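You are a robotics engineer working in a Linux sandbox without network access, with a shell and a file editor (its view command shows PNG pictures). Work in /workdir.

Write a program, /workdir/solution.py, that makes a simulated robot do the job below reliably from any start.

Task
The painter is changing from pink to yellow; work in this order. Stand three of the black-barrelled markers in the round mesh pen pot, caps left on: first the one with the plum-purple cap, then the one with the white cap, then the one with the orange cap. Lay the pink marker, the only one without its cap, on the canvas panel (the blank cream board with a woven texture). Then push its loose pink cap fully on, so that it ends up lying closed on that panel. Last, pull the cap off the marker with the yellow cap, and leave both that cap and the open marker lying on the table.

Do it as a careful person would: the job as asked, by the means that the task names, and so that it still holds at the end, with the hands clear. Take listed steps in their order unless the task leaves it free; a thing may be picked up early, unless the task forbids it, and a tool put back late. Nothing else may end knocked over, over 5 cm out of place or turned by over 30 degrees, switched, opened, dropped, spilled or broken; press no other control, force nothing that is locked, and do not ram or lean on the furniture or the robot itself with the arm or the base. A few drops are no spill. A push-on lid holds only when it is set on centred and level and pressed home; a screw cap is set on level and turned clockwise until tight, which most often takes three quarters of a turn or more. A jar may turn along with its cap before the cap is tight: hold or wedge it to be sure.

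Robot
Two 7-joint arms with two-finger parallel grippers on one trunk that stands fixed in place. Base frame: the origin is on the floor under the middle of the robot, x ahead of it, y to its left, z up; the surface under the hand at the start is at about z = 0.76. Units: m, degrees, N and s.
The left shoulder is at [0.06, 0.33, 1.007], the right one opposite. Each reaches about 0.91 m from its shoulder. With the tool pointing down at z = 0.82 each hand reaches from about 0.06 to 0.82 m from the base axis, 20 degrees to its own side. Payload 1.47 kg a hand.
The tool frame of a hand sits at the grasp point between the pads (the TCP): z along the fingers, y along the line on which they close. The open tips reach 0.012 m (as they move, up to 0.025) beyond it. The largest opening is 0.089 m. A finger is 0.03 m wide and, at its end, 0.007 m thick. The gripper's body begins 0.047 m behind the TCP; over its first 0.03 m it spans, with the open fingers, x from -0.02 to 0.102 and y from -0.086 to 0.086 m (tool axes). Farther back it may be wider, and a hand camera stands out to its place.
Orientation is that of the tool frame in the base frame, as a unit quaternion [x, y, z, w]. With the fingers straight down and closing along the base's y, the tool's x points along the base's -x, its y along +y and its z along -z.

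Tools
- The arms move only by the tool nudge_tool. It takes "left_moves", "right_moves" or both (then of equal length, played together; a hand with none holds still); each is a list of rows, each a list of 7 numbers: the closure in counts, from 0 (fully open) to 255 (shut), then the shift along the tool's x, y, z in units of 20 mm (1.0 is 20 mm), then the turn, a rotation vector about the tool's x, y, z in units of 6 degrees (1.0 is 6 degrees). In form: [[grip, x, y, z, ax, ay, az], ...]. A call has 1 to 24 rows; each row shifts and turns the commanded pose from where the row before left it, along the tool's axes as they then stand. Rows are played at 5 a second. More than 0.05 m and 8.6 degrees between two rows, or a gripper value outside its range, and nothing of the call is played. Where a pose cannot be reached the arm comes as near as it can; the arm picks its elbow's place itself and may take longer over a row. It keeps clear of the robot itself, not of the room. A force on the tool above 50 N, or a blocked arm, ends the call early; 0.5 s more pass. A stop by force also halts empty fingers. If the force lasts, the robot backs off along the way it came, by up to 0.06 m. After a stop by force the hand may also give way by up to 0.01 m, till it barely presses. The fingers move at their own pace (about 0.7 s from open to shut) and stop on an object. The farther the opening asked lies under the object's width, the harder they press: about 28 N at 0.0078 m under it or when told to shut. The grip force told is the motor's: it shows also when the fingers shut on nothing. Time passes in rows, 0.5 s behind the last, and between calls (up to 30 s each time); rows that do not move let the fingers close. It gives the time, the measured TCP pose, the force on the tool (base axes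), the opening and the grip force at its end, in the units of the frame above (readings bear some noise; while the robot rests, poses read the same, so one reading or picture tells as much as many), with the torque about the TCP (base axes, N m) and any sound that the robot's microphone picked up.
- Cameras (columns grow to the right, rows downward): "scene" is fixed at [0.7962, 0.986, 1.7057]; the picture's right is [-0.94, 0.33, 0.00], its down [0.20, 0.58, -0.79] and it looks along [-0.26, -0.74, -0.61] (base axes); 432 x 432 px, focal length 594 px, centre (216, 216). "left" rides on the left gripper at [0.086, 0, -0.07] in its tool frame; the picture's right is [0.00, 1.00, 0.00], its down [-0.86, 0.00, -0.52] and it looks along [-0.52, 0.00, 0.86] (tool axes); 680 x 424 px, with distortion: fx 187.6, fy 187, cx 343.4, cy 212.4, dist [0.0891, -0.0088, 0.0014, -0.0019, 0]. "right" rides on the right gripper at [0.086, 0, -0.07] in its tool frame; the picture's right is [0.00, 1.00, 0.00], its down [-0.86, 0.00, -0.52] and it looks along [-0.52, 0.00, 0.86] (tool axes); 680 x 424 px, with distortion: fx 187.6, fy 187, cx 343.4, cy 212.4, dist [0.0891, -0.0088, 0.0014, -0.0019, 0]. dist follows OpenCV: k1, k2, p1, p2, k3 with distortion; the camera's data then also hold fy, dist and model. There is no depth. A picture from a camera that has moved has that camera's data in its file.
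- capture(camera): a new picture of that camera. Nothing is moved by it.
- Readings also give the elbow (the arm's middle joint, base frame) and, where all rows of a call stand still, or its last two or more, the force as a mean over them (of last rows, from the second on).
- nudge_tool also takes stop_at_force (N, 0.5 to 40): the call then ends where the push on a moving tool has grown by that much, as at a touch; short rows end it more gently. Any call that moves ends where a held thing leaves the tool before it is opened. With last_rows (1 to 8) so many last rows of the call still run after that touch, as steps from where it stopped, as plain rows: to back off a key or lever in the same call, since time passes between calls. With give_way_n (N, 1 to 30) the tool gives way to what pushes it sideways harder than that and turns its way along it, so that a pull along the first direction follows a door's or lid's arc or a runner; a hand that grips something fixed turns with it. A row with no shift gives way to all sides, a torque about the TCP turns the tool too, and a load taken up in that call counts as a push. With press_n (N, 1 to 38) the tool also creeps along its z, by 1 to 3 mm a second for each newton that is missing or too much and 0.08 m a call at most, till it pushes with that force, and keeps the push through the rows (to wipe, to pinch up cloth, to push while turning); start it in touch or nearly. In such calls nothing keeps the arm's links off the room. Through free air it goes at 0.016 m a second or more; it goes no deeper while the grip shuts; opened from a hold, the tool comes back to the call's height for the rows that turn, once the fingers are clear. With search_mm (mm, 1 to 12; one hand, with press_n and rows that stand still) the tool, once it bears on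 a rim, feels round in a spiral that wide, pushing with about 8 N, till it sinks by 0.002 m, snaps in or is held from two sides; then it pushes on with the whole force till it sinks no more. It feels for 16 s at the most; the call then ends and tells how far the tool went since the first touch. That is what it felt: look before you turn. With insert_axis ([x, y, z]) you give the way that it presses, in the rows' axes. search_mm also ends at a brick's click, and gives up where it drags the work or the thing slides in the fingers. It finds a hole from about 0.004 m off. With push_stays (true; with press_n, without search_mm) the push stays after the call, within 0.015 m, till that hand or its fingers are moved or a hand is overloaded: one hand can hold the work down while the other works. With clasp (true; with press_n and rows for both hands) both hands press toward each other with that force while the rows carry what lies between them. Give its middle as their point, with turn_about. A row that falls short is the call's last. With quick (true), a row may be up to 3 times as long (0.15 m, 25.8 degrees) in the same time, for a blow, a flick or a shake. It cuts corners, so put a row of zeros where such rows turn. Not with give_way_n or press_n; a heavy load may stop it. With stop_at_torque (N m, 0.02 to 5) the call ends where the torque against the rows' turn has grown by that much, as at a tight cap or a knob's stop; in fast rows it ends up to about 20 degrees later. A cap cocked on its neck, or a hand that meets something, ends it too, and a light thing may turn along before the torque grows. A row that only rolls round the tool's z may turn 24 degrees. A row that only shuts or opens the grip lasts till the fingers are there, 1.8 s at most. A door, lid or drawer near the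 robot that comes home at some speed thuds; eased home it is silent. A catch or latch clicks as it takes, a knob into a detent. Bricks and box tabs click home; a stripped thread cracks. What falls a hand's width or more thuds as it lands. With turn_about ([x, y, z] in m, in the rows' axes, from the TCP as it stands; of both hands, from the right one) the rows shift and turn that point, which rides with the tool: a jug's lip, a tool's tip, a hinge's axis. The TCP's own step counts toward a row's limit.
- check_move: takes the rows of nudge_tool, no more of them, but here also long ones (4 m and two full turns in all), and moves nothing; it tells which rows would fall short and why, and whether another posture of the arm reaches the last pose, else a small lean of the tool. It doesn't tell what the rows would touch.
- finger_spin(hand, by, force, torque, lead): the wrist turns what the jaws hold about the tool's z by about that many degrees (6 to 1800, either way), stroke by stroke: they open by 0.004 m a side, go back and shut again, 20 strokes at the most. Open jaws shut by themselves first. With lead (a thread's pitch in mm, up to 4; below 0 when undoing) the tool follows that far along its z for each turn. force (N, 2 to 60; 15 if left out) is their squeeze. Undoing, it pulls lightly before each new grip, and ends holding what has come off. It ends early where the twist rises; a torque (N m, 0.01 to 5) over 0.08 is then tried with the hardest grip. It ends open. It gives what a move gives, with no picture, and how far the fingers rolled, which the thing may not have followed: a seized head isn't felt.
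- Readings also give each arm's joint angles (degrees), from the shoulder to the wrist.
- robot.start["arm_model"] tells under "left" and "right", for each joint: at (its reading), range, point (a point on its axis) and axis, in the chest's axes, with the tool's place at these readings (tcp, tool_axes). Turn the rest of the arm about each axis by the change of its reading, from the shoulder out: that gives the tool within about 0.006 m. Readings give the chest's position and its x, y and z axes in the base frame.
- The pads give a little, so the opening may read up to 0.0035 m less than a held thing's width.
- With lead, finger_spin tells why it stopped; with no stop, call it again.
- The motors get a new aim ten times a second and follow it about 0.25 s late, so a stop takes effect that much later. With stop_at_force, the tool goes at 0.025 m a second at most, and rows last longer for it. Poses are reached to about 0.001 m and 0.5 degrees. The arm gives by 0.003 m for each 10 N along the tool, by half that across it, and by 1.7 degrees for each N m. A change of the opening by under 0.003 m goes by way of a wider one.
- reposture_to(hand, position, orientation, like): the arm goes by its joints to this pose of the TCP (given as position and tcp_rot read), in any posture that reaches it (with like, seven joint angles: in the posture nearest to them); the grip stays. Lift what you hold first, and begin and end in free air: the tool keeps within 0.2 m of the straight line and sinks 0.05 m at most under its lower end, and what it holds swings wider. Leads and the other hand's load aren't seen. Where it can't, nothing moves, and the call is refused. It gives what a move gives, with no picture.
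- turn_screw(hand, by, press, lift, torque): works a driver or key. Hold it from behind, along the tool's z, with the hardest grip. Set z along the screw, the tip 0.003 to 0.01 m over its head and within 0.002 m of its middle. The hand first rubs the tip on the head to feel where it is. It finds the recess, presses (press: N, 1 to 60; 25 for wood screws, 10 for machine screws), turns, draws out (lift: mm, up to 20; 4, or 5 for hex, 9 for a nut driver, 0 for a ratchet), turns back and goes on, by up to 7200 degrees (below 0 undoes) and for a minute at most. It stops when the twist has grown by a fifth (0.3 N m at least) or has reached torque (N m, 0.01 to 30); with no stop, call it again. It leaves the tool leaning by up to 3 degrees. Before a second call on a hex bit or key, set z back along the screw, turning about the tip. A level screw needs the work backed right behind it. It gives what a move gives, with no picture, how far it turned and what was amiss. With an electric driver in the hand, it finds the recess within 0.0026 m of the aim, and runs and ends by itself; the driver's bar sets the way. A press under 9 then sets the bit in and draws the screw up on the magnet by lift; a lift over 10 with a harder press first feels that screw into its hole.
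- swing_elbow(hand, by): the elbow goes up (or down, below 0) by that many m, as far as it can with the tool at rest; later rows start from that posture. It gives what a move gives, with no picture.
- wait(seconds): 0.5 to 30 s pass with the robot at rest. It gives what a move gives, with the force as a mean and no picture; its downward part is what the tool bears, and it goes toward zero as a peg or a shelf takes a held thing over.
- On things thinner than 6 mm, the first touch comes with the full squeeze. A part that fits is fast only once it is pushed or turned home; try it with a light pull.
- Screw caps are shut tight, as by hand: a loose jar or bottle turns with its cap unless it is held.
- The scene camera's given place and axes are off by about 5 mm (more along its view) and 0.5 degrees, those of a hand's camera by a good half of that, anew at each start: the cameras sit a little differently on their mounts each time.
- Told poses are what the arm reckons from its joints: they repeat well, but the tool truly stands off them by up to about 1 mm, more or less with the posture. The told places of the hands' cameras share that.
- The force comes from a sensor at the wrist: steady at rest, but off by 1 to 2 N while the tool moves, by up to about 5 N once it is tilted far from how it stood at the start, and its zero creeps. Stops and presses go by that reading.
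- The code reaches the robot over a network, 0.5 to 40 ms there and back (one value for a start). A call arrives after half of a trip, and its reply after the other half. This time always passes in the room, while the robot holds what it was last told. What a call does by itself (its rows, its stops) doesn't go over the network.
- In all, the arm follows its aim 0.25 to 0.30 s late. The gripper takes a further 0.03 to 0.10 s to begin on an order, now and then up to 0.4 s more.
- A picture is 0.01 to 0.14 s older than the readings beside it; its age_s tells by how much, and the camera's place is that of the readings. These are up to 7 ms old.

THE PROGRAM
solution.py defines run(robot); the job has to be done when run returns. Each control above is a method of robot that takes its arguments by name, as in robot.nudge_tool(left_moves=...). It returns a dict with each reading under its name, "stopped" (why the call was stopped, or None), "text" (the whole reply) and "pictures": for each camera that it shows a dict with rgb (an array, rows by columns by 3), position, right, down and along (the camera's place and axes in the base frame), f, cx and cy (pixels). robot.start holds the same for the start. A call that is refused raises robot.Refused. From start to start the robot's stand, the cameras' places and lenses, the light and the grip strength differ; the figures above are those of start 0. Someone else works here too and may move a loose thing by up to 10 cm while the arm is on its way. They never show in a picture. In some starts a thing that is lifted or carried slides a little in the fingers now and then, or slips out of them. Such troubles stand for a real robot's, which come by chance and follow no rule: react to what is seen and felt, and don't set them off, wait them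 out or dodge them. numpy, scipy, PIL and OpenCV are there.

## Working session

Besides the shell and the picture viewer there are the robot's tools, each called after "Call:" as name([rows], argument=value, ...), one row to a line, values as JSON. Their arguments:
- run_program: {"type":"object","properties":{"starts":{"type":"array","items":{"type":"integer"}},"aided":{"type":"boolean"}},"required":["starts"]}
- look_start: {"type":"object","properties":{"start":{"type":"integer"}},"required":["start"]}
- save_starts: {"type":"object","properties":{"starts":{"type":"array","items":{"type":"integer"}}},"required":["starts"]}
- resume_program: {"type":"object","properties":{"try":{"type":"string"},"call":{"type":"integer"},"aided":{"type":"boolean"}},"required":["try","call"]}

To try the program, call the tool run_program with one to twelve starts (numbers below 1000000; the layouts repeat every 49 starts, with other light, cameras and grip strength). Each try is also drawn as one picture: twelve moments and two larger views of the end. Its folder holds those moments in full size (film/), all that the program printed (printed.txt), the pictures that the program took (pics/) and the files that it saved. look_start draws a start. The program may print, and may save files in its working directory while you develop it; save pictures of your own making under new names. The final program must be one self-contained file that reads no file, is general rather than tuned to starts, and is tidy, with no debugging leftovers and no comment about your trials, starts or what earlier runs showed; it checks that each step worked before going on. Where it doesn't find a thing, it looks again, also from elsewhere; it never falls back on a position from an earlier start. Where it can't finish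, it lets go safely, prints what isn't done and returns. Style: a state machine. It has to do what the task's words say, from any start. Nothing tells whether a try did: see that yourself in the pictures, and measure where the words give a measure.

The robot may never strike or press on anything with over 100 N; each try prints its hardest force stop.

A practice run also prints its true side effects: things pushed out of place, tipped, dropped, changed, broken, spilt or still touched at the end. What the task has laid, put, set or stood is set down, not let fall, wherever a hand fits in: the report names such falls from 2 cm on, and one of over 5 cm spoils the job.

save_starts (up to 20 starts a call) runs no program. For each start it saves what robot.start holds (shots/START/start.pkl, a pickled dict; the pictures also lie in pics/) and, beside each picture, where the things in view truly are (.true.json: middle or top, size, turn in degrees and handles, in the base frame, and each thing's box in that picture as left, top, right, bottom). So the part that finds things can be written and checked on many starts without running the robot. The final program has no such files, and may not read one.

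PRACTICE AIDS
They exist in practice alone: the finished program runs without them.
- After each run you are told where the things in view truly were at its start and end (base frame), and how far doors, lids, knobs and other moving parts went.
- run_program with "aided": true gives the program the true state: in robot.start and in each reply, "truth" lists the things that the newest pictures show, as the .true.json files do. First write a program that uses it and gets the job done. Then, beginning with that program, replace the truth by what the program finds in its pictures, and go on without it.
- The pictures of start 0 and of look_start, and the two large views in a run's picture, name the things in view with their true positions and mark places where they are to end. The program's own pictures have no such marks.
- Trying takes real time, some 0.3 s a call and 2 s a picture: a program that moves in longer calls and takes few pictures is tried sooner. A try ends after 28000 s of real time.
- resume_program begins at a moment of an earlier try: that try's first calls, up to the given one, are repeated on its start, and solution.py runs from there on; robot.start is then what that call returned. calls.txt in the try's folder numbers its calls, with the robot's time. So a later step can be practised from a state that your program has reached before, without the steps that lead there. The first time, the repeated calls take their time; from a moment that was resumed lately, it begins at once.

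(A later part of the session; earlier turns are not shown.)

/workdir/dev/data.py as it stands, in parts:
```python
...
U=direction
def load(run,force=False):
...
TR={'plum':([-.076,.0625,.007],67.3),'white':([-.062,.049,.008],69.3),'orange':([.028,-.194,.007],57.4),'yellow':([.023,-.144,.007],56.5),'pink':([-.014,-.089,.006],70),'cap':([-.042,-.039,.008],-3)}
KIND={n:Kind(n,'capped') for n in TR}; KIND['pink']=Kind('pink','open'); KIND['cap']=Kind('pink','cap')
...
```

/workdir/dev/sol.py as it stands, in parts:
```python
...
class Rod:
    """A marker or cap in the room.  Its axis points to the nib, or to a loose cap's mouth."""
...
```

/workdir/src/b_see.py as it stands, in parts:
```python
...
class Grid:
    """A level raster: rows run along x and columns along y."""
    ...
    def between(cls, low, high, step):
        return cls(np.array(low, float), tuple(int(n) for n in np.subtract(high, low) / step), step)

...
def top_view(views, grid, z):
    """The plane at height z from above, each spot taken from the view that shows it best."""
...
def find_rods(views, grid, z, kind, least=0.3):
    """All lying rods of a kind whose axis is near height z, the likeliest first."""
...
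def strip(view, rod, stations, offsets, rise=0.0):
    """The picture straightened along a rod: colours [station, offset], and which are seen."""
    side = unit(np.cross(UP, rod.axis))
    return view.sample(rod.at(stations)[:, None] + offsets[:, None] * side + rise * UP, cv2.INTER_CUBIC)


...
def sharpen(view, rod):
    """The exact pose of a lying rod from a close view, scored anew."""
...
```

```bash
cd /workdir; cat src/a_head.py src/b_see.py
```

```text
"""Changes the painter's markers from pink to yellow.

A state machine: survey the table with the hand cameras, stand three markers in
the pen pot, lay the pink marker on the canvas panel and cap it there, then
uncap the yellow marker.  Every state looks or feels before it goes on.
Lengths are in metres and angles in degrees, in the base frame unless noted.
"""
import math
from dataclasses import dataclass, replace

import cv2
import numpy as np
from scipy.optimize import least_squares
from scipy.spatial.transform import Rotation

# A marker, along its axis from the middle of the barrel towards the nib.
TAIL, RING, MOUTH, NECK, NIB = -0.062, -0.046, 0.029, 0.046, 0.062
CAP_LENGTH, CAP_RADIUS, BARREL_RADIUS = 0.041, 0.007, 0.006
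CAP_END = MOUTH + CAP_LENGTH
POT_RADIUS, POT_HEIGHT, POT_FLOOR = 0.0385, 0.097, 0.003
PANEL_SIZE, PANEL_THICKNESS = (0.15, 0.10), 0.004

# Paint colours: hue, its spread, least saturation, least and greatest value.
PAINTS = {
    "plum": (-37, 11, 0.42, 0.17, 0.60),
    "pink": (-22, 10, 0.42, 0.48, 2.00),
    "orange": (13, 6, 0.60, 0.42, 2.00),
    "yellow": (51, 8, 0.55, 0.35, 2.00),
}

# The gripper and its camera, in the tool frame.
FULL_OPENING, FINGER_TIP, FINGER_HALF_WIDTH, FINGER_THICKNESS = 0.0888, 0.0253, 0.015, 0.007
CAMERA_PLACE = np.array([0.086, 0.0, -0.07])
FINGER_ROW = 230

HANDS = ("left", "right")
UP = np.array([0.0, 0.0, 1.0])


def direction(angle):
    """Level unit vector(s) at the given angle from the base's x axis."""
    angle = np.radians(angle)
    return np.stack([np.cos(angle), np.sin(angle), np.zeros_like(angle)], -1)


def bearing(vector):
    return math.degrees(math.atan2(vector[1], vector[0]))


def wrap(angle):
    return (angle + 180) % 360 - 180


def unit(vector):
    return vector / np.linalg.norm(vector, axis=-1, keepdims=True)


def flat_distance(a, b):
    return np.linalg.norm((np.asarray(a) - np.asarray(b))[..., :2], axis=-1)


def at_height(point, z):
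    return np.array([point[0], point[1], z])


def ramp(x, zero, one):
    return np.clip((x - zero) / (one - zero), 0, 1)


# ------------------------------------------------------------------ pictures

class View:
    """A hand camera's picture, with the means to read it at places in the room."""

    def __init__(self, picture, mount, opening=0.0):
        self.rgb = np.asarray(picture["rgb"], np.float32) / 255
        self.opening = opening
        self.told_position = np.array(picture["position"], float)
        axes = np.array([picture["right"], picture["down"], picture["along"]], float).T
        self.told_axes = Rotation.from_matrix(axes).as_matrix()
        self.focal = np.array([picture["f"], picture.get("fy", picture["f"])], float)
        self.centre = np.array([picture["cx"], picture["cy"]], float) - 0.5
        self.distortion = np.array(picture.get("dist", np.zeros(5)), float)
        self.remount(mount)

    def remount(self, mount):
        """Corrects the told pose by a shift and a turn in the camera's own axes."""
        self.position = self.told_position + self.told_axes @ mount[:3]
        self.axes = self.told_axes @ Rotation.from_rotvec(mount[3:6]).as_matrix()

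    def balance(self, table_z):
        """Removes the colour cast, taking the table and its papers for grey."""
        colours, seen = self.sample(Grid.around(self.position, 0.3, 0.006).points(table_z))
        colours = colours[seen & (colours.max(-1) < 0.98) & (colours.min(-1) > 0.06)]
        if len(colours) > 200:
            cast = np.log(colours / colours[:, 1:2])
            grey = np.abs(cast - np.median(cast, 0)).max(1) < 0.12
            gains = np.exp(np.average(cast[grey], axis=0, weights=colours[grey, 1]))
            clipped = self.rgb.min(-1, keepdims=True) > 0.93
            self.rgb = np.where(clipped, self.rgb, self.rgb / gains).astype(np.float32)
        return self

    def project(self, points):
        local = (points - self.position) @ self.axes
        x, y = (np.clip(local[..., i] / np.maximum(local[..., 2], 1e-4), -2.2, 2.2) for i in (0, 1))
        k1, k2, p1, p2, k3 = self.distortion
        r2 = np.minimum(x * x + y * y, 5)
        gain = 1 + r2 * (k1 + r2 * (k2 + r2 * k3))
        u = x * gain + 2 * p1 * x * y + p2 * (r2 + 2 * x * x)
        v = y * gain + p1 * (r2 + 2 * y * y) + 2 * p2 * x * y
        return np.stack([u, v], -1) * self.focal + self.centre

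    def sample(self, points, interpolation=cv2.INTER_LINEAR):
        """Colours at a 2-D array of points, and which are in view past the fingers."""
        pixels = self.project(points).astype(np.float32)
        u, v = pixels[..., 0], pixels[..., 1]
        rows, columns = self.rgb.shape[:2]
        aside = np.abs(u - self.centre[0])
        beside_fingers = v < FINGER_ROW + 0.6 * np.maximum(aside - 135, 0)
        between_fingers = (aside < 720 * self.opening - 6) & (v < 350)
        seen = (u > 1) & (v > 1) & (u < columns - 2) & (v < rows - 2) & (beside_fingers | between_fingers)
        return cv2.remap(self.rgb, u, v, interpolation), seen


@dataclass
class Grid:
    """A level raster: rows run along x and columns along y."""
    corner: np.ndarray
    shape: tuple
    step: float

    @classmethod
    def around(cls, centre, radius, step):
        count = int(2 * radius / step) + 1
        return cls(np.array(centre[:2], float) - radius, (count, count), step)

    @classmethod
    def between(cls, low, high, step):
        return cls(np.array(low, float), tuple(int(n) for n in np.subtract(high, low) / step), step)

    def point(self, cell, z):
        return at_height(self.corner + self.step * np.asarray(cell), z)

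    def points(self, z):
        cells = np.indices(self.shape).transpose(1, 2, 0)
        return np.dstack([self.corner + self.step * cells, np.full(self.shape, z)])

    def read(self, image, points):
        """The raster's values at the points, zero outside it."""
        cells = np.rint((points[..., :2] - self.corner) / self.step).astype(int)
        inside = ((cells >= 0) & (cells < self.shape)).all(-1)
        cells[~inside] = 0
        return image[cells[..., 0], cells[..., 1]] * inside

    def blur(self, image, sigma):
        return cv2.GaussianBlur(image.astype(np.float32), (0, 0), sigma / self.step)

    def disc(self, radius):
        size = 2 * round(radius / self.step) + 1
        return cv2.getStructuringElement(cv2.MORPH_ELLIPSE, (size, size))

    def peaks(self, image, spacing, least, most):
        tops = np.argwhere((image >= cv2.dilate(image, self.disc(spacing))) & (image > least))
        return tops[np.argsort(-image[tuple(tops.T)])[:most]]


def top_view(views, grid, z):
    """The plane at height z from above, each spot taken from the view that shows it best."""
    points = grid.points(z)
    image, best = np.zeros(points.shape, np.float32), np.zeros(grid.shape)
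    for view in views:
        colours, seen = view.sample(points)
        merit = seen * (view.position[2] - z) / ((points - view.position) ** 2).sum(-1)
        image[merit > best] = colours[merit > best]
        best = np.maximum(best, merit)
    return image, best > 0


def hsv(image):
    return cv2.split(cv2.cvtColor(np.clip(image, 0, None).astype(np.float32), cv2.COLOR_RGB2HSV))


def paint_likeness(image, paint, lenient=False):
    """How much each pixel looks like the paint (None: any paint), from 0 to 1."""
    hue, saturation, value = hsv(image)
    if paint == "white":
        return ramp(saturation, 0.30 if lenient else 0.20, 0.10) * ramp(value, 0.25, 0.55)
    if paint is None:
        return ramp(saturation, 0.2, 0.4) * ramp(value, 0.12, 0.25)
    middle, spread, least_saturation, darkest, brightest = PAINTS[paint]
    if lenient:
        spread, least_saturation, darkest = 1.6 * spread, 0.65 * least_saturation, 0.75 * darkest
    return (np.exp(-0.5 * (wrap(hue - middle) / spread) ** 2)
            * ramp(saturation, 0.5 * least_saturation, least_saturation)
            * ramp(value, 0.6 * darkest, darkest) * ramp(value, brightest + 0.2, brightest))


def blackness(image):
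    _, saturation, value = hsv(image)
    return ramp(value, 0.48, 0.24) * ramp(saturation * value, 0.16, 0.08)


# --------------------------------------------------------- camera calibration

def match_spots(views, centre, z):
    """Pairs of sight lines (in told camera axes) to the same spots near the table."""
    patch, search = 9, 14
    grid, border = Grid.around(centre, 0.2, 0.001), patch + search
    points, tops, pairs = grid.points(z), [], []
    for view in views:
        colours, seen = view.sample(points, cv2.INTER_CUBIC)
        seen &= np.linalg.norm(points - view.position, axis=-1) < 1.6 * (view.position[2] - z)
        inner = cv2.erode(seen.astype(np.uint8), np.ones((2 * border + 1,) * 2, np.uint8), borderValue=0)
        tops.append((grid.blur(np.sqrt(255 * colours.mean(-1).clip(0) + 10), 0.0008), inner))
    for i, j in zip(*np.triu_indices(len(views), 1)):
        (first, first_seen), (second, second_seen) = tops[i], tops[j]
        corners = cv2.goodFeaturesToTrack(first, 120, 0.003, 9, mask=first_seen & second_seen, blockSize=7)
        for c, r in [] if corners is None else corners.reshape(-1, 2).astype(int):
            fit = cv2.matchTemplate(second[r - border:r + border + 1, c - border:c + border + 1],
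                                    first[r - patch:r + patch + 1, c - patch:c + patch + 1], cv2.TM_CCOEFF_NORMED)
            offset = sharp_peak(fit)
            if offset is not None:
                spots = grid.point((r, c), z), grid.point((r, c) + offset - search, z)
                lines = [(spot - views[k].position) @ views[k].axes for spot, k in zip(spots, (i, j))]
                pairs.append((i, j, *lines))
    return pairs


def sharp_peak(fit):
    """Sub-pixel place of a high and well-defined correlation peak, or None."""
    r, c = np.unravel_index(fit.argmax(), fit.shape)
    if fit[r, c] < 0.85 or min(r, c) == 0 or max(r, c) == len(fit) - 1:
        return None
    n = fit[r - 1:r + 2, c - 1:c + 2]
    slope = np.array([n[2, 1] - n[0, 1], n[1, 2] - n[1, 0]]) / 2
    mixed = (n[2, 2] + n[0, 0] - n[0, 2] - n[2, 0]) / 4
    bend = np.array([[n[2, 1] + n[0, 1] - 2 * n[1, 1], mixed], [mixed, n[1, 2] + n[1, 0] - 2 * n[1, 1]]])
    if np.linalg.eigvalsh(bend).max() > -0.008:
        return None
    return np.array([r, c]) - np.linalg.solve(bend, slope)


def calibrate(views, centre, table_z, table_doubt):
    """The camera's mounting error and the table's height that make the views agree."""
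    doubts = np.array([0.006] * 3 + [0.01] * 3 + [table_doubt])
    guess = np.zeros(7)

    def misfit(x):
        for view in views:
            view.remount(x)
        places, axes = np.array([v.position for v in views]), np.array([v.axes for v in views])
        depths = table_z + x[6] - places[:, 2]
        spots, slants = [], []
        for index, lines in ((firsts, first_lines), (seconds, second_lines)):
            lines = np.einsum("nij,nj->ni", axes[index], lines)
            slants.append(lines[:, :2] / lines[:, 2:])
            spots.append(places[index, :2] + slants[-1] * depths[index, None])
        gap, parallax = (spots[0] - spots[1]) / depths.mean(), unit(slants[0] - slants[1] + 1e-9)
        across = gap[:, 0] * parallax[:, 1] - gap[:, 1] * parallax[:, 0]
        return np.r_[across / 0.0012, (gap * parallax).sum(1) / 0.0032, x / doubts]

    for _ in range(2):
        pairs = match_spots(views, centre, table_z + guess[6])
        if len(pairs) < 30:
            return None
        firsts, seconds, first_lines, second_lines = (np.array(column) for column in zip(*pairs))
        for loss in ("soft_l1", "cauchy"):
            guess = least_squares(misfit, guess, loss=loss, x_scale=0.001).x
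        misfit(guess)
    return guess[:6], table_z + guess[6]


# ------------------------------------------------------------- finding things

@dataclass(frozen=True)
class Kind:
    """What to look for: a 'capped' marker, an 'open' marker or a loose 'cap'."""
    paint: str
    form: str

    @property
    def span(self):
        return {"capped": (TAIL, CAP_END), "open": (TAIL, NIB), "cap": (-CAP_LENGTH / 2, CAP_LENGTH / 2)}[self.form]

    @property
    def radius(self):
        return CAP_RADIUS if self.form == "cap" else BARREL_RADIUS

    def __str__(self):
        return f"{self.paint} cap" if self.form == "cap" else f"{self.form} {self.paint} marker"


@dataclass
class Rod:
    """A marker or cap in the room.  Its axis points to the nib, or to a loose cap's mouth."""
    kind: Kind
    centre: np.ndarray
    axis: np.ndarray
    score: float = 1.0

    @property
    def heading(self):
        return bearing(self.axis)

    def at(self, station):
        return self.centre + np.multiply.outer(station, self.axis)

    def distance(self, points):
        """Level distance of points from the rod's axis."""
        return flat_distance(points, self.at(np.clip((points - self.centre) @ self.axis, *self.kind.span)))


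def likeness_maps(image, seen, paint):
    return {"paint": paint_likeness(image, paint) * seen, "ring": paint_likeness(image, paint, True) * seen,
            "black": blackness(image) * seen, "white": paint_likeness(image, "white", True) * seen}


def rod_score(kind, read):
    """How well rods match their kind; read(map, stations, offsets) gives arrays [rod, station, offset]."""
    def mean(name, first, last, offsets=(-0.003, 0, 0.003)):
        return read(name, np.arange(first, last + 1e-6, 0.004), np.array(offsets)).mean((1, 2))

    def cap_paint(first, last):
        """A cap may be smeared with black along one side."""
        stripes = read("paint", np.arange(first, last, 0.004), np.arange(-0.005, 0.0051, 0.0025)).mean(1)
        return 0.5 * stripes.mean(1) + 0.5 * stripes.max(1) if kind.paint != "white" else stripes.mean(1)

    if kind.form == "cap":
        around = (mean("paint", -0.016, 0.016, (-0.012, 0.012)) + mean("paint", -0.032, -0.028) / 2
                  + mean("paint", 0.028, 0.032) / 2)
        return np.minimum(cap_paint(-0.016, 0), cap_paint(0.002, 0.018)) * ramp(around, 1.0, 0.1)
    across, near_ring = np.array([-0.003, 0, 0.003]), RING + np.arange(-0.003, 0.0031, 0.001)
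    band = read("ring", near_ring, across)
    beside = np.minimum(*(read("black", near_ring + shift, across).mean(2) for shift in (-0.006, 0.006)))
    ring = ((band.min(2) + band.mean(2)) / 2 * beside).max(1)
    barrel = np.minimum(mean("black", -0.038, -0.006), mean("black", -0.004, 0.022))
    if kind.form == "capped":
        front = np.minimum(cap_paint(0.034, 0.05), cap_paint(0.05, 0.066))
    else:
        front = mean("black", 0.026, 0.04) * ramp(mean("white", 0.049, 0.053, (-0.001, 0.001)), -0.2, 0.7)
    return np.sqrt(ramp(ring, 0, 0.6)) * ramp(barrel, 0.2, 0.75) * front


def find_rods(views, grid, z, kind, least=0.3):
    """All lying rods of a kind whose axis is near height z, the likeliest first."""
    image, seen = top_view(views, grid, z + 0.003)
    maps = likeness_maps(image, seen, kind.paint)
    if kind.form == "cap":
        seeds, seed_station = grid.peaks(grid.blur(maps["paint"], 0.008), 0.004, 0.1, 60), 0.0
    else:
        spots = grid.blur(maps["ring"], 0.002) - grid.blur(maps["ring"], 0.005)
        seeds, seed_station = grid.peaks(spots * grid.blur(maps["black"], 0.005), 0.002, 0.015, 200), RING
    axes, sides = direction(np.arange(0.0, 360, 2)), direction(np.arange(90.0, 450, 2))
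    rods = []
    for seed in seeds:
        centres = grid.point(seed, z) - seed_station * axes

        def read(name, stations, offsets):
            return grid.read(maps[name], centres[:, None, None] + stations[:, None, None] * axes[:, None, None]
                             + offsets[:, None] * sides[:, None, None])

        scores = rod_score(kind, read)
        best = sum(np.roll(scores, shift) for shift in (-1, 0, 1)).argmax()
        if scores[best] > least:
            rods.append(Rod(kind, centres[best], axes[best], float(scores[best])))
    distinct = []
    for rod in sorted(rods, key=lambda rod: -rod.score):
        if all(flat_distance(rod.centre, other.centre) > 0.009 for other in distinct):
            distinct.append(rod)
    return distinct


def strip(view, rod, stations, offsets, rise=0.0):
    """The picture straightened along a rod: colours [station, offset], and which are seen."""
    side = unit(np.cross(UP, rod.axis))
    return view.sample(rod.at(stations)[:, None] + offsets[:, None] * side + rise * UP, cv2.INTER_CUBIC)


def centre_across(view, rod):
    """Moves and turns a lying rod so that its flanks fall on the edges in the picture."""
    step, offsets = 0.0002, np.arange(-0.016, 0.01601, 0.0002)
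    parts = [("paint", -0.016, -0.002, CAP_RADIUS, 1), ("paint", 0.002, 0.016, CAP_RADIUS, 1)]
    if rod.kind.form != "cap":
        parts = [("black", first, first + 0.014, BARREL_RADIUS, 1) for first in (-0.038, -0.022, -0.006, 0.01)]
        parts += [("black", -0.057, -0.051, BARREL_RADIUS - 0.0003, 0.7), ("ring", -0.049, -0.042, BARREL_RADIUS, 1)]
        if rod.kind.form == "capped":
            parts += [("paint", 0.036, 0.05, CAP_RADIUS, 0.5), ("paint", 0.05, 0.064, CAP_RADIUS, 0.5)]
        else:
            parts += [("black", 0.035, 0.044, BARREL_RADIUS - 0.001, 0.7)]
    middle = sum(rod.kind.span) / 2
    shifts, slopes = np.meshgrid(np.arange(-0.005, 0.00501, 0.0001), np.arange(-0.12, 0.1201, 0.002))
    total = np.zeros(shifts.shape)
    for cue, first, last, radius, weight in parts:
        colours, seen = strip(view, rod, np.arange(first, last, 0.0005), offsets)
        if seen[:, np.abs(offsets) < 0.009].mean() < 0.9 or (cue != "black" and rod.kind.paint == "white"):
            continue
        if cue == "black":
            profile = -np.percentile(colours.max(-1), 25, axis=0)
        else:
            chroma = paint_likeness(colours, rod.kind.paint, True) * np.ptp(colours, axis=-1)
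            profile = np.percentile(chroma, 85 if cue == "ring" else 60, axis=0)
        rising = np.gradient(cv2.GaussianBlur(profile[:, None], (0, 0), 0.0006 / step)[:, 0])
        lines = shifts + slopes * ((first + last) / 2 - middle)
        edges = np.interp(lines - radius, offsets, rising), -np.interp(lines + radius, offsets, rising)
        edges = [np.clip(edge, 0, None) for edge in edges]
        total += weight * (np.sqrt(edges[0] * edges[1]) + 0.15 * (edges[0] + edges[1]))
    best = np.unravel_index(total.argmax(), total.shape)
    side = np.cross(UP, rod.axis)
    axis = unit(rod.axis + slopes[best] * side)
    return replace(rod, centre=rod.at(middle) + shifts[best] * side - middle * axis, axis=axis)


def centre_along(view, rod):
    """Slides a lying rod along its axis so that its bands fall on those in the picture."""
    stations, shifts = np.arange(-0.085, 0.085, 0.00025), np.arange(-0.01, 0.01, 0.00025)
    colours, seen = strip(view, rod, stations, np.arange(-0.003, 0.0031, 0.001), rod.kind.radius - 0.0005)
    maps = {name: image.mean(1) for name, image in likeness_maps(colours, seen, rod.kind.paint).items()}

    def mean(name, first, last):
        return np.interp(shifts[:, None] + np.linspace(first, last, 12), stations, maps[name]).mean(1)

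    def edge(name, station):
        return mean(name, station - 0.003, station) - mean(name, station, station + 0.003)

    if rod.kind.form == "cap":
        far = -np.sign((view.position - rod.centre) @ rod.axis)
        fit = far * edge("ring", far * CAP_LENGTH / 2)
    else:
        fit = edge("ring", RING + 0.0017) - edge("ring", RING - 0.0017)
        fit += edge("black", MOUTH if rod.kind.form == "capped" else NECK)
    return replace(rod, centre=rod.at(shifts[fit.argmax()]))


def score_in(view, kind, centres, axes, sides):
    """rod_score of rods in any attitude, read from the side that faces the camera."""
    def read(name, stations, offsets):
        points = centres[:, None] + stations[:, None] * axes[:, None]
        facing = view.position - points
        facing = unit(facing - (facing * axes[:, None]).sum(-1, keepdims=True) * axes[:, None])
        points = (points + 0.8 * kind.radius * facing)[:, :, None] + offsets[:, None] * sides[:, None, None]
        colours, seen = view.sample(points.reshape(len(centres), -1, 3))
        return likeness_maps(colours, seen, kind.paint)[name].reshape(points.shape[:3])
    return rod_score(kind, read)


def sharpen(view, rod):
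    """The exact pose of a lying rod from a close view, scored anew."""
    for _ in range(2):
        rod = centre_along(view, centre_across(view, rod))
    rod = centre_across(view, rod)
    score = score_in(view, rod.kind, rod.centre[None], rod.axis[None], np.cross(UP, rod.axis)[None])
    return replace(rod, score=float(score[0]))


def end_brightness(view, cap):
    """Which end of a lying cap faces the camera, and its brightness beside the cap's: the mouth is dark."""
    near = np.sign((view.position - cap.centre) @ cap.axis)
    spots = np.arange(-0.002, 0.0021, 0.001)
    face = (cap.at(near * CAP_LENGTH / 2) + spots[:, None, None] * UP + spots[:, None] * np.cross(UP, cap.axis))
    body, _ = strip(view, cap, np.arange(-0.015, 0.015, 0.002), np.arange(-0.005, 0.0051, 0.001), 0.005)
    darkest = min(np.median(view.sample(face + shift * cap.axis)[0].max(-1)) for shift in np.arange(-3, 4) * 0.001)
    return near, darkest / np.percentile(body.max(-1), 80)


def find_pot(views, grid, table_z):
    """The middle of the pot's foot and the strength of its pale, round rim in the views."""
    reach = round((POT_RADIUS + 0.01) / grid.step)
    radii = np.hypot(*(np.indices((2 * reach + 1,) * 2) - reach)) * grid.step
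    rim, outside = (np.exp(-0.5 * ((radii - r) / max(grid.step, 0.0008)) ** 2).astype(np.float32)
                    for r in (POT_RADIUS, POT_RADIUS + 0.007))
    rim, outside = rim / rim.sum(), outside / outside.sum()
    points = grid.points(table_z + POT_HEIGHT)
    total, weights = np.zeros(grid.shape, np.float32), np.full(grid.shape, 0.2, np.float32)
    for view in views:
        colours, seen = view.sample(points)
        seen &= np.linalg.norm(points - view.position, axis=-1) < 2.2 * (view.position[2] - points[0, 0, 2])
        ridges = cv2.morphologyEx(colours.min(-1), cv2.MORPH_TOPHAT, grid.disc(0.004))
        ridges = ramp(ridges, 0.03, 0.15).astype(np.float32) * seen
        share = cv2.filter2D(seen.astype(np.float32), -1, rim, borderType=cv2.BORDER_CONSTANT)
        total += (share > 0.55) * cv2.filter2D(ridges, -1, rim - outside, borderType=cv2.BORDER_CONSTANT)
        weights += (share > 0.55) * share
    strength = total / weights
    cell = np.unravel_index(strength.argmax(), grid.shape)
    return grid.point(cell, table_z), float(strength[cell])


def find_panel(views, grid, table_z):
    """The pale rectangle of the panel's size: its middle, the heading of its long side, and a score."""
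    z = table_z + PANEL_THICKNESS
    image, seen = top_view(views, grid, z)
    _, saturation, value = hsv(image)
    pale = (ramp(value, 0.35, 0.55) * ramp(saturation, 0.35, 0.25) * seen).astype(np.float32)
    whole = cv2.morphologyEx(pale, cv2.MORPH_CLOSE, grid.disc(0.009))
    reach = round(0.11 / grid.step)
    offsets = (np.indices((2 * reach + 1,) * 2).transpose(1, 2, 0) - reach) * grid.step
    best = (None, 0.0, -1.0)
    for heading in np.arange(0.0, 180, 3):
        sides = [np.abs(offsets @ direction(heading + turn)[:2]) - size / 2 for turn, size in zip((0, 90), PANEL_SIZE)]
        out = np.maximum(*sides)
        inner, frame, outer = out < 0, (out < 0) & (out > -0.008), (out > 0) & (out < 0.008)
        kernel = (0.4 * inner / inner.sum() + 0.6 * frame / frame.sum() - 1.0 * outer / outer.sum())
        fit = cv2.filter2D(whole, -1, kernel.astype(np.float32), borderType=cv2.BORDER_CONSTANT)
        if fit.max() > best[2]:
            best = (grid.point(np.unravel_index(fit.argmax(), grid.shape), z), heading, float(fit.max()))
    return best
```

```bash
cd /workdir; cat dev/base.py dev/e3.py dev/e4.py dev/data.py dev/t5.py dev/mk.py
```

```text
import math, pickle, time
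import numpy as np, cv2
from scipy.spatial.transform import Rotation as Rot
SH = {'left': np.array([.06, .33]), 'right': np.array([.06, -.33])}
def rot(yaw, lean=0.0):
    return Rot.from_euler('z', yaw, degrees=True) * Rot.from_quat([0, 1, 0, 0]) * Rot.from_euler('y', lean, degrees=True)
def azim(h, p): 
    d = np.array(p[:2]) - SH[h]; return math.degrees(math.atan2(d[1], d[0]))
def counts(w): return float(np.clip(255 * (1 - w / .0888), 0, 255))
class Bot:
    def __init__(s, robot):
        s.r = robot; s.last = robot.start; s.grip = {'left': 0, 'right': 0}; s.log = []
    def pose(s, h):
        return np.array(s.last[h + '_position']), Rot.from_quat(s.last[h + '_tcp_rot'])
    def ang(s, h):
        p, R = s.pose(h); m = R.as_matrix()
        yaw = math.degrees(math.atan2(-m[0, 1], m[1, 1])); lean = math.degrees(math.atan2(m[2, 0], -m[2, 2]))
        return yaw, lean
    def path(s, h, p1, yaw1, lean1):
        p0, R0 = s.pose(h); y0, l0 = s.ang(h)
        a0, a1 = azim(h, p0), azim(h, p1)
        y0 = a0 + (y0 - a0) % 360; y1 = a1 + (yaw1 - a1) % 360
        return p0, np.array(p1, float), y0, y1, l0, lean1
    def rows(s, h, path, n):
        p0, p1, y0, y1, l0, l1 = path
        p, R = s.pose(h); out = []
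        for i in range(1, n + 1):
            t = i / n; q = p0 + t * (p1 - p0); Q = rot(y0 + t * (y1 - y0), l0 + t * (l1 - l0))
            out.append([s.grip[h], *map(float, R.inv().apply(q - p) / .02), *map(float, np.degrees((R.inv() * Q).as_rotvec()) / 6)])
            p, R = q, Q
        return out
    def go(s, step=.04, check=False, **kw):
        t = {h: s.path(h, *kw.pop(h)) for h in ('left', 'right') if h in kw}
        n = 1
        for h, (p0, p1, y0, y1, l0, l1) in t.items():
            n = max(n, math.ceil(np.linalg.norm(p1 - p0) / step), math.ceil(math.hypot(y1 - y0, l1 - l0) / 7.5))
        if check: n = min(n, 24)
        rows = {h: s.rows(h, t[h], n) for h in t}
        if check: return s.r.check_move(**{h + '_moves': rows[h] for h in t})
        for i in range(0, n, 24):
            s.last = s.r.nudge_tool(**{h + '_moves': rows[h][i:i + 24] for h in t}, **kw)
            if s.last['stopped']: print('stopped', s.last['stopped']); break
        for l in s.last['text'].split('\n'):
            if 'reach' in l or 'sound' in l or 'heard' in l: print('  !!', l)
        return s.last
    def by(s, h, d, **kw):
        return s.go(**{h: (s.pose(h)[0] + d, *s.ang(h))}, **kw)
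    def setgrip(s, h, g):
        s.grip[h] = g
        s.last = s.r.nudge_tool(**{h + '_moves': [[g, 0, 0, 0, 0, 0, 0]]})
        return s.last
    def cap(s, cam, tag=''):
        if cam != 'scene':
            p0, R0 = s.pose(cam); s.last = s.r.wait(seconds=.6); p1, R1 = s.pose(cam)
            s.settle = getattr(s, 'settle', []) + [(round(1e3 * np.linalg.norm(p1 - p0), 1), round(math.degrees((R0.inv() * R1).magnitude()), 1))]
        r = s.r.capture(camera=cam)
        s.log.append((tag, cam, dict(r), {k: v for k, v in s.last.items() if k != 'pictures'}))
        return r
    def save(s, name='log.pkl'):
        pickle.dump(s.log, open(name, 'wb'))
    def show(s, h, tag=''):
        r = s.last
        print(tag, h, r['time_s'], r[h + '_position'], np.round(s.ang(h), 1), 'F', r[h + '_ft_force'], 'T', r[h + '_ft_torque'], 'op', r[h + '_opening'], r[h + '_grip_force'], r[h + '_joint angles'])
TIP = .0253
def U(a): return np.array([math.cos(math.radians(a)), math.sin(math.radians(a)), 0.])
Z = np.array([0, 0, 1.])
def pad_point(lean, depth):
    l = math.radians(lean); s = -1 if lean > 0 else 1
    if abs(lean) < 1: return np.array([0, 0, TIP - depth])
    a = np.array([s * .015, 0, TIP - depth / math.cos(l)])
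    run = min(.03, depth / abs(math.sin(l)))
    bb = np.array([s * (.015 - run), 0, TIP - (depth - run * abs(math.sin(l))) / math.cos(l)])
    return (a + bb) / 2
def truth(b, cam, *names):
    r = b.cap(cam)
    t = r['truth']; t = t['things'] if isinstance(t, dict) else t
    for x in t:
        if any(n in x['name'] for n in names): print('    T', x['name'], x['centre'], x['yaw'], x['tilt'])
def grasp(b, h, c, head, station, yaw, lean, rad, w):
    pt = np.array(c) + station * U(head)
    R = rot(yaw, lean); p = pt - R.apply(pad_point(lean, rad - .0007))
    b.grip[h] = counts(w)
    b.go(**{h: (p + .05 * Z, yaw, lean)}); b.cap(h, 'hover')
    b.go(**{h: (p + .016 * Z, yaw, lean)})
    b.by(h, [0, 0, -.021], step=.00125, stop_at_force=2); print('  dz', b.pose(h)[0] - p); b.show(h, 'down')
    b.by(h, [0, 0, .0007])
    b.setgrip(h, 255); b.show(h, 'shut')
    p, R = b.pose(h)
    return R.inv().apply(np.array(c) - p), R.inv().apply(U(head))
def put(b, h, held, c, yaw, lean, w=.024):
    p = np.array(c) - rot(yaw, lean).apply(held[0])
    b.go(**{h: (p + .08 * Z, yaw, lean)})
    b.go(**{h: (p + .006 * Z, yaw, lean)})
    b.by(h, [0, 0, -.012], step=.001, stop_at_force=1.5); print('  dz', b.pose(h)[0] - p); b.show(h, 'put')
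    b.setgrip(h, counts(w)); b.by(h, .06 * Z)
def pot(b, h, held, P, yaw, side, gl, tilt=12):
    lean = gl - 90 + tilt; R = rot(yaw, lean); d = R.apply(held[1])
    foot = np.array([P[0], P[1], .764]) + side * U(yaw + 90) - .018 * U(yaw)
    p = foot + .062 * d - R.apply(held[0])
    b.go(**{h: (p + .135 * d, yaw, lean)}); b.show(h, 'over'); b.cap(h, 'overpot')
    b.go(**{h: (p + .09 * d, yaw, lean)})
    b.go(**{h: (p + .01 * d, yaw, lean)}, step=.005, stop_at_force=2); b.show(h, 'in')
    b.go(**{h: (p - .01 * d, yaw, lean)}, step=.001, stop_at_force=1.5); print('  dz', b.pose(h)[0] - p); b.show(h, 'in'); b.cap('scene')
    b.setgrip(h, counts(.024)); b.by(h, -.06 * R.apply([0, 0, 1]))
    b.by(h, .05 * Z)
    truth(b, 'scene', 'plum', 'white', 'orange', 'pot')
def run(robot):
    b = Bot(robot); P = [.48, -.05]
    b.go(right=([.35, -.4, 1.0], -60, 0))
    hd = grasp(b, 'left', [.644, .1625, .767], 67.3, -.047, 67.3, 0, .006, .015)
    b.by('left', .08 * Z); truth(b, 'left', 'plum', 'white')
    put(b, 'left', hd, [.44, .37, .7665], 90, 0)
    truth(b, 'left', 'plum')
    hd = grasp(b, 'left', [.44, .37, .767], 90, .05, 90, 30, .007, .03)
    b.by('left', .15 * Z); b.cap('left', 'held')
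    pot(b, 'left', hd, P, 240, 0, 30)
    b.go(left=([.6, .15, .95], 69, 0))
    hd = grasp(b, 'left', [.658, .149, .768], 69.3, .05, 69.3, 30, .007, .024)
    b.by('left', .15 * Z); b.cap('left', 'held')
    pot(b, 'left', hd, P, 240, .018, 30)
    b.go(left=([.4, .4, 1.0], 270, 0))
    b.go(right=([.62, -.15, .93], 57, 0))
    hd = grasp(b, 'right', [.748, -.094, .767], 57.4, -.042, 57.4, 0, .006, .018)
    b.by('right', .06 * Z); truth(b, 'right', 'orange', 'red', 'yellow')
    b.go(right=([.6, -.25, .87], 70, 0))
    put(b, 'right', hd, [.42, -.25, .7665], 90, 0)
    hd = grasp(b, 'right', [.42, -.25, .767], 90, .05, 90, 30, .007, .03)
    b.by('right', .15 * Z)
    b.go(right=([.4, -.3, .95], 150, 0))
    b.cap('right')
    pot(b, 'right', hd, P, 60, 0.018, 30)
    b.go(right=([.48, -.0, .97], 90, 0)); truth(b, 'right', 'plum', 'white', 'orange', 'pot')
    b.save()
def U(a): return np.array([math.cos(math.radians(a)), math.sin(math.radians(a)), 0.])
Z = np.array([0, 0, 1.])
def run(robot):
    b = Bot(robot)
    t = robot.start['truth']; t = t['things'] if isinstance(t, dict) else t
    T = np.array([x for x in t if x['name'] == 'painting table'][0]['top'])
    b.log.append(('start', 'all', dict(robot.start), T))
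    for h, p, o, op in (('left', [.58, .15, .94], 'right', ([.36, -.36, 1.02], -60, 0)), ('right', [.58, -.15, .94], 'left', ([.36, .40, 1.02], 60, 0))):
        a = azim(h, p); sg = 1 if h == 'left' else -1
        b.go(**{o: op})
        for rel in (30, 120, 210, 300):
            b.go(**{h: (p, a + sg * rel, 0)}); b.cap(h, 'survey')
        for rel, lean, dz in ((270, 30, -.03), (90, 30, .03)):
            b.go(**{h: (np.array(p) + dz * Z, a + sg * rel, lean)}); b.cap(h, 'survey')
        if h == 'left':
            views = [('plum', [-.076, .0625], 67, 0.0, 0), ('plum', [-.076, .0625], 67, 0.03, 25), ('cap', [-.042, -.039], 180, 0.0, 0), ('cap', [-.042, -.039], 30, 0.0, 10), ('pink', [-.014, -.089], 70, 0.02, 0), ('panel', [-.29, .1], 90, .0, 25)]
        else:
            views = [('orange', [.028, -.194], 57, -0.02, -5), ('orange', [.028, -.194], 237, 0.04, 15), ('yellow', [.023, -.144], 57, -.03, -10), ('pink', [-.014, -.089], 70, 0.0, -10), ('pot', [-.24, -.15], 90, 0.03, 20)]
        for n, c, yaw, st, lean in views:
            q = T + [*c, .09 if n not in ('pot', 'panel') else .19] + st * U(yaw)
            b.grip[h] = counts(.02) if n == 'plum' and lean == 0 else 0
            b.go(**{h: (np.array([*q[:2], .95]), yaw, lean)}) if n in ('pot', 'panel') else 0
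            b.go(**{h: (q, yaw, lean)}); b.cap(h, n)
    b.save(); open('settle.txt','w').write(str([(float(a),c) for a,c in b.settle]))
import sys,os,pickle,time; sys.path.insert(0,'/workdir/dev')
from sol import *
np.set_printoptions(suppress=True,linewidth=200,precision=2)
U=direction
def load(run,force=False):
    L=pickle.load(open(f'/workdir/runs/{run}/log.pkl','rb'))
    f=f'/tmp/cal_{run}.pkl'
    if force or not os.path.exists(f):
        M={h:calibrate([View(l[2]['pictures'][h],np.zeros(6)) for l in L if l[0]=='survey' and l[1]==h],c,.76,1e-5)[0] for h,c in (('left',(.58,.15)),('right',(.58,-.15)))}
        pickle.dump(M,open(f,'wb'))
        if force: print({h:(m[:3]*1e3,np.degrees(m[3:])) for h,m in M.items()})
    M=pickle.load(open(f,'rb'))
    return L[0][3],[(l[0],l[1],View(l[2]['pictures'][l[1]],M[l[1]],l[3][l[1]+'_opening']).balance(.76)) for l in L[1:]]
TR={'plum':([-.076,.0625,.007],67.3),'white':([-.062,.049,.008],69.3),'orange':([.028,-.194,.007],57.4),'yellow':([.023,-.144,.007],56.5),'pink':([-.014,-.089,.006],70),'cap':([-.042,-.039,.008],-3)}
KIND={n:Kind(n,'capped') for n in TR}; KIND['pink']=Kind('pink','open'); KIND['cap']=Kind('pink','cap')
def rel(r,T,n):
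    c,hd=TR[n]; d=r.centre-T-c
    return '(%.1f %.1f %.1f s%.2f)'%(d@U(hd)*1e3,d@U(hd+90)*1e3,wrap(r.heading-hd),r.score)
from data import *
G=Grid.between((.22,-.5),(.92,.55),.001)
for run in ('007_start1','007_start2','007_start21','007_start25'):
    T,V=load(run,True); S=[v for n,h,v in V if n=='survey']
    for n in TR:
        t=time.time(); R=find_rods(S,G,.767,KIND[n],.1); print(' ',n,[rel(r,T,n) for r in R[:3]],'%.1fs'%(time.time()-t),end=' | ')
        for m,h,v in V:
            if m==n or (m,n)==('plum','white'):
                R=find_rods([v],Grid.around(T+TR[n][0],.17,.001),.767,KIND[n],.1)
                print(rel(sharpen(v,R[0]),T,n) if R else None,end=' ')
                if n=='cap': print('%d %.2f'%end_brightness(v,sharpen(v,R[0])),end=' ')
        print()
    t=time.time(); p,s=find_pot(S,Grid.between((.22,-.5),(.92,.55),.0015),.76); print('  pot',(p-T-[-.24,-.15,0])*1e3,s,time.time()-t)
    p,s=find_pot([v for n,h,v in V if n=='pot'],Grid.around(p,.16,.001),.76); print('  pot',(p-T-[-.24,-.15,0])*1e3,s)
    t=time.time(); p,hd,s=find_panel(S,Grid.between((.22,-.5),(.92,.55),.002),.76); print('  panel',(p-T-[-.29,.1,0])*1e3,hd,s,time.time()-t)
import glob
src=''.join(open(f).read() for f in sorted(glob.glob('/workdir/src/[a-z]_*.py')))
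open('/workdir/dev/sol.py','w').write(src)
```

View /workdir/start0/pics/000_scene.png

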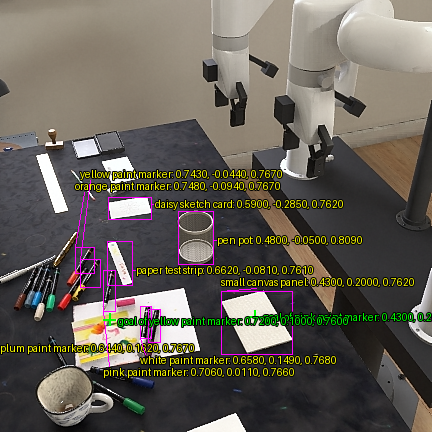

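```bash
cd /workdir/dev; cat > t6.py <<'E'
from data import *
G=Grid.between((.22,-.4),(.95,.5),.001)
T,V=load('007_start21'); S=[v for n,h,v in V if n=='survey']
im,seen=top_view(S,G,.767)
cv2.imwrite('/tmp/m.png',(im[::-1,::-1,::-1].clip(0,1)*255).astype(np.uint8))
E
python3 t6.py; ls ../runs/005_start4 ../runs/005_start4/film; cat ../shots/0/pics/*scene*.true.json 2>/dev/null | head -c 1500; ls ../shots/0 ../pics | head
```

```text
../runs/005_start4:
calls.txt
film
film.png
log.pkl
pics
printed.txt
solution.py

../runs/005_start4/film:
00_0s.png
01_11s.png
02_33s.png
03_42s.png
04_50s.png
05_67s.png
06_79s.png
07_92s.png
08_104s.png
09_116s.png
10_132s.png
11_137s.png
{"time_s": 0.0, "things": [{"name": "plum paint marker", "centre": [0.644, 0.162, 0.767], "size": [0.012, 0.012, 0.124], "yaw": -125.0, "tilt": 89, "foot_top_z": [0.76, 0.774], "box": [148, 309, 160, 342]}, {"name": "pen pot", "centre": [0.48, -0.05, 0.809], "size": [0.08, 0.08, 0.098], "yaw": -90.0, "tilt": 0, "foot_top_z": [0.76, 0.858], "box": [178, 211, 213, 264]}, {"name": "white paint marker", "centre": [0.658, 0.149, 0.768], "size": [0.012, 0.012, 0.124], "yaw": -155.0, "tilt": 89, "foot_top_z": [0.761, 0.774], "box": [140, 306, 151, 338]}, {"name": "orange paint marker", "centre": [0.748, -0.094, 0.767], "size": [0.012, 0.012, 0.124], "yaw": -123.0, "tilt": 89, "foot_top_z": [0.76, 0.774], "box": [75, 247, 94, 273]}, {"name": "pink paint marker", "centre": [0.706, 0.011, 0.766], "size": [0.012, 0.012, 0.124], "yaw": -110.0, "tilt": 90, "foot_top_z": [0.76, 0.773], "box": [103, 270, 115, 311]}, {"name": "small canvas panel", "centre": [0.43, 0.2, 0.762], "size": [0.15, 0.1, 0.004], "yaw": -90.0, "tilt": 0, "foot_top_z": [0.76, 0.764], "box": [221, 291, 292, 354]}, {"name": "yellow paint marker",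 "centre": [0.743, -0.044, 0.767], "size": [0.012, 0.012, 0.124], "yaw": -123.0, "tilt": 89, "foot_top_z": [0.76, 0.774], "box": [80, 259, 100, 287]}, {"name": "painting table", "top": [0.72, 0.1, 0.76], "size": [1.56, 0.86], "yaw": -90.0}, {"name": "daisy sketch card", "centre": [0.59, -0.285, 0.762], "corners": [[0.645, -0.253, 0.76], [0.541, -0.244, 0.76], [0.534, -0.317, 0.7../pics:

../shots/0:
pics
start.pkl
```

View /tmp/m.png

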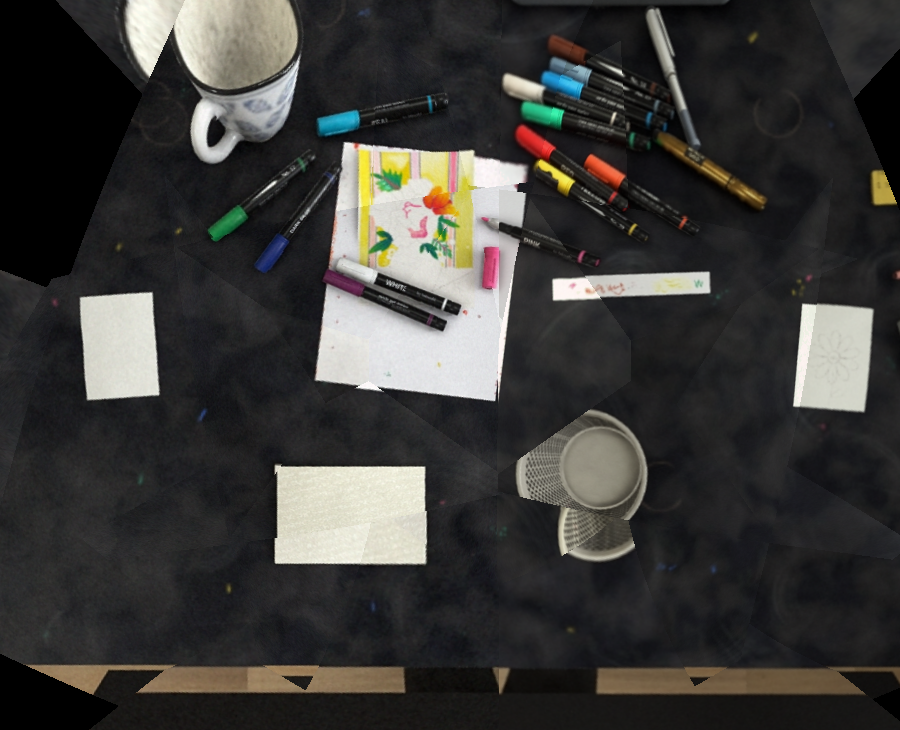

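```bash
cd /workdir/dev; cat > t7.py <<'E'
from data import *
G=Grid.between((.22,-.5),(.92,.55),.001)
def best(S,r):
    def m(v):
        c,s=strip(v,r,np.linspace(-.062,.07,10),np.array([-.01,.01]))
        return s.all()*(v.position[2]-.767)/((r.centre-v.position)**2).sum()
    return max(S,key=m)
cols=[]
for run in ('007_start1','007_start2','007_start21','007_start25'):
    T,V=load(run); S=[v for n,h,v in V if n=='survey']
    rows=[]
    for n in ('white','pink'):
        R=find_rods(S,G,.767,KIND[n],.1)
        tr=Rod(KIND[n],T+TR[n][0],U(TR[n][1]))
        for r in [tr]+R[:4]:
            v=best(S,r); r=sharpen(v,r)
            c,s=strip(v,r,np.arange(-.085,.09,.0005),np.arange(-.018,.018,.0005),.002)
            im=(c.clip(0,1)**.6*255).astype(np.uint8).transpose(1,0,2)[...,::-1].copy()
            cv2.putText(im,'%.2f'%r.score,(0,12),0,.4,(0,255,0)); im[-1]=(0,0,255)
            rows.append(im)
        while len(rows)%5: rows.append(rows[-1]*0)
    cols.append(np.vstack(rows))
cv2.imwrite('/tmp/m.png',np.hstack(cols))
E
python3 t7.py
```

```text
(no output)
```

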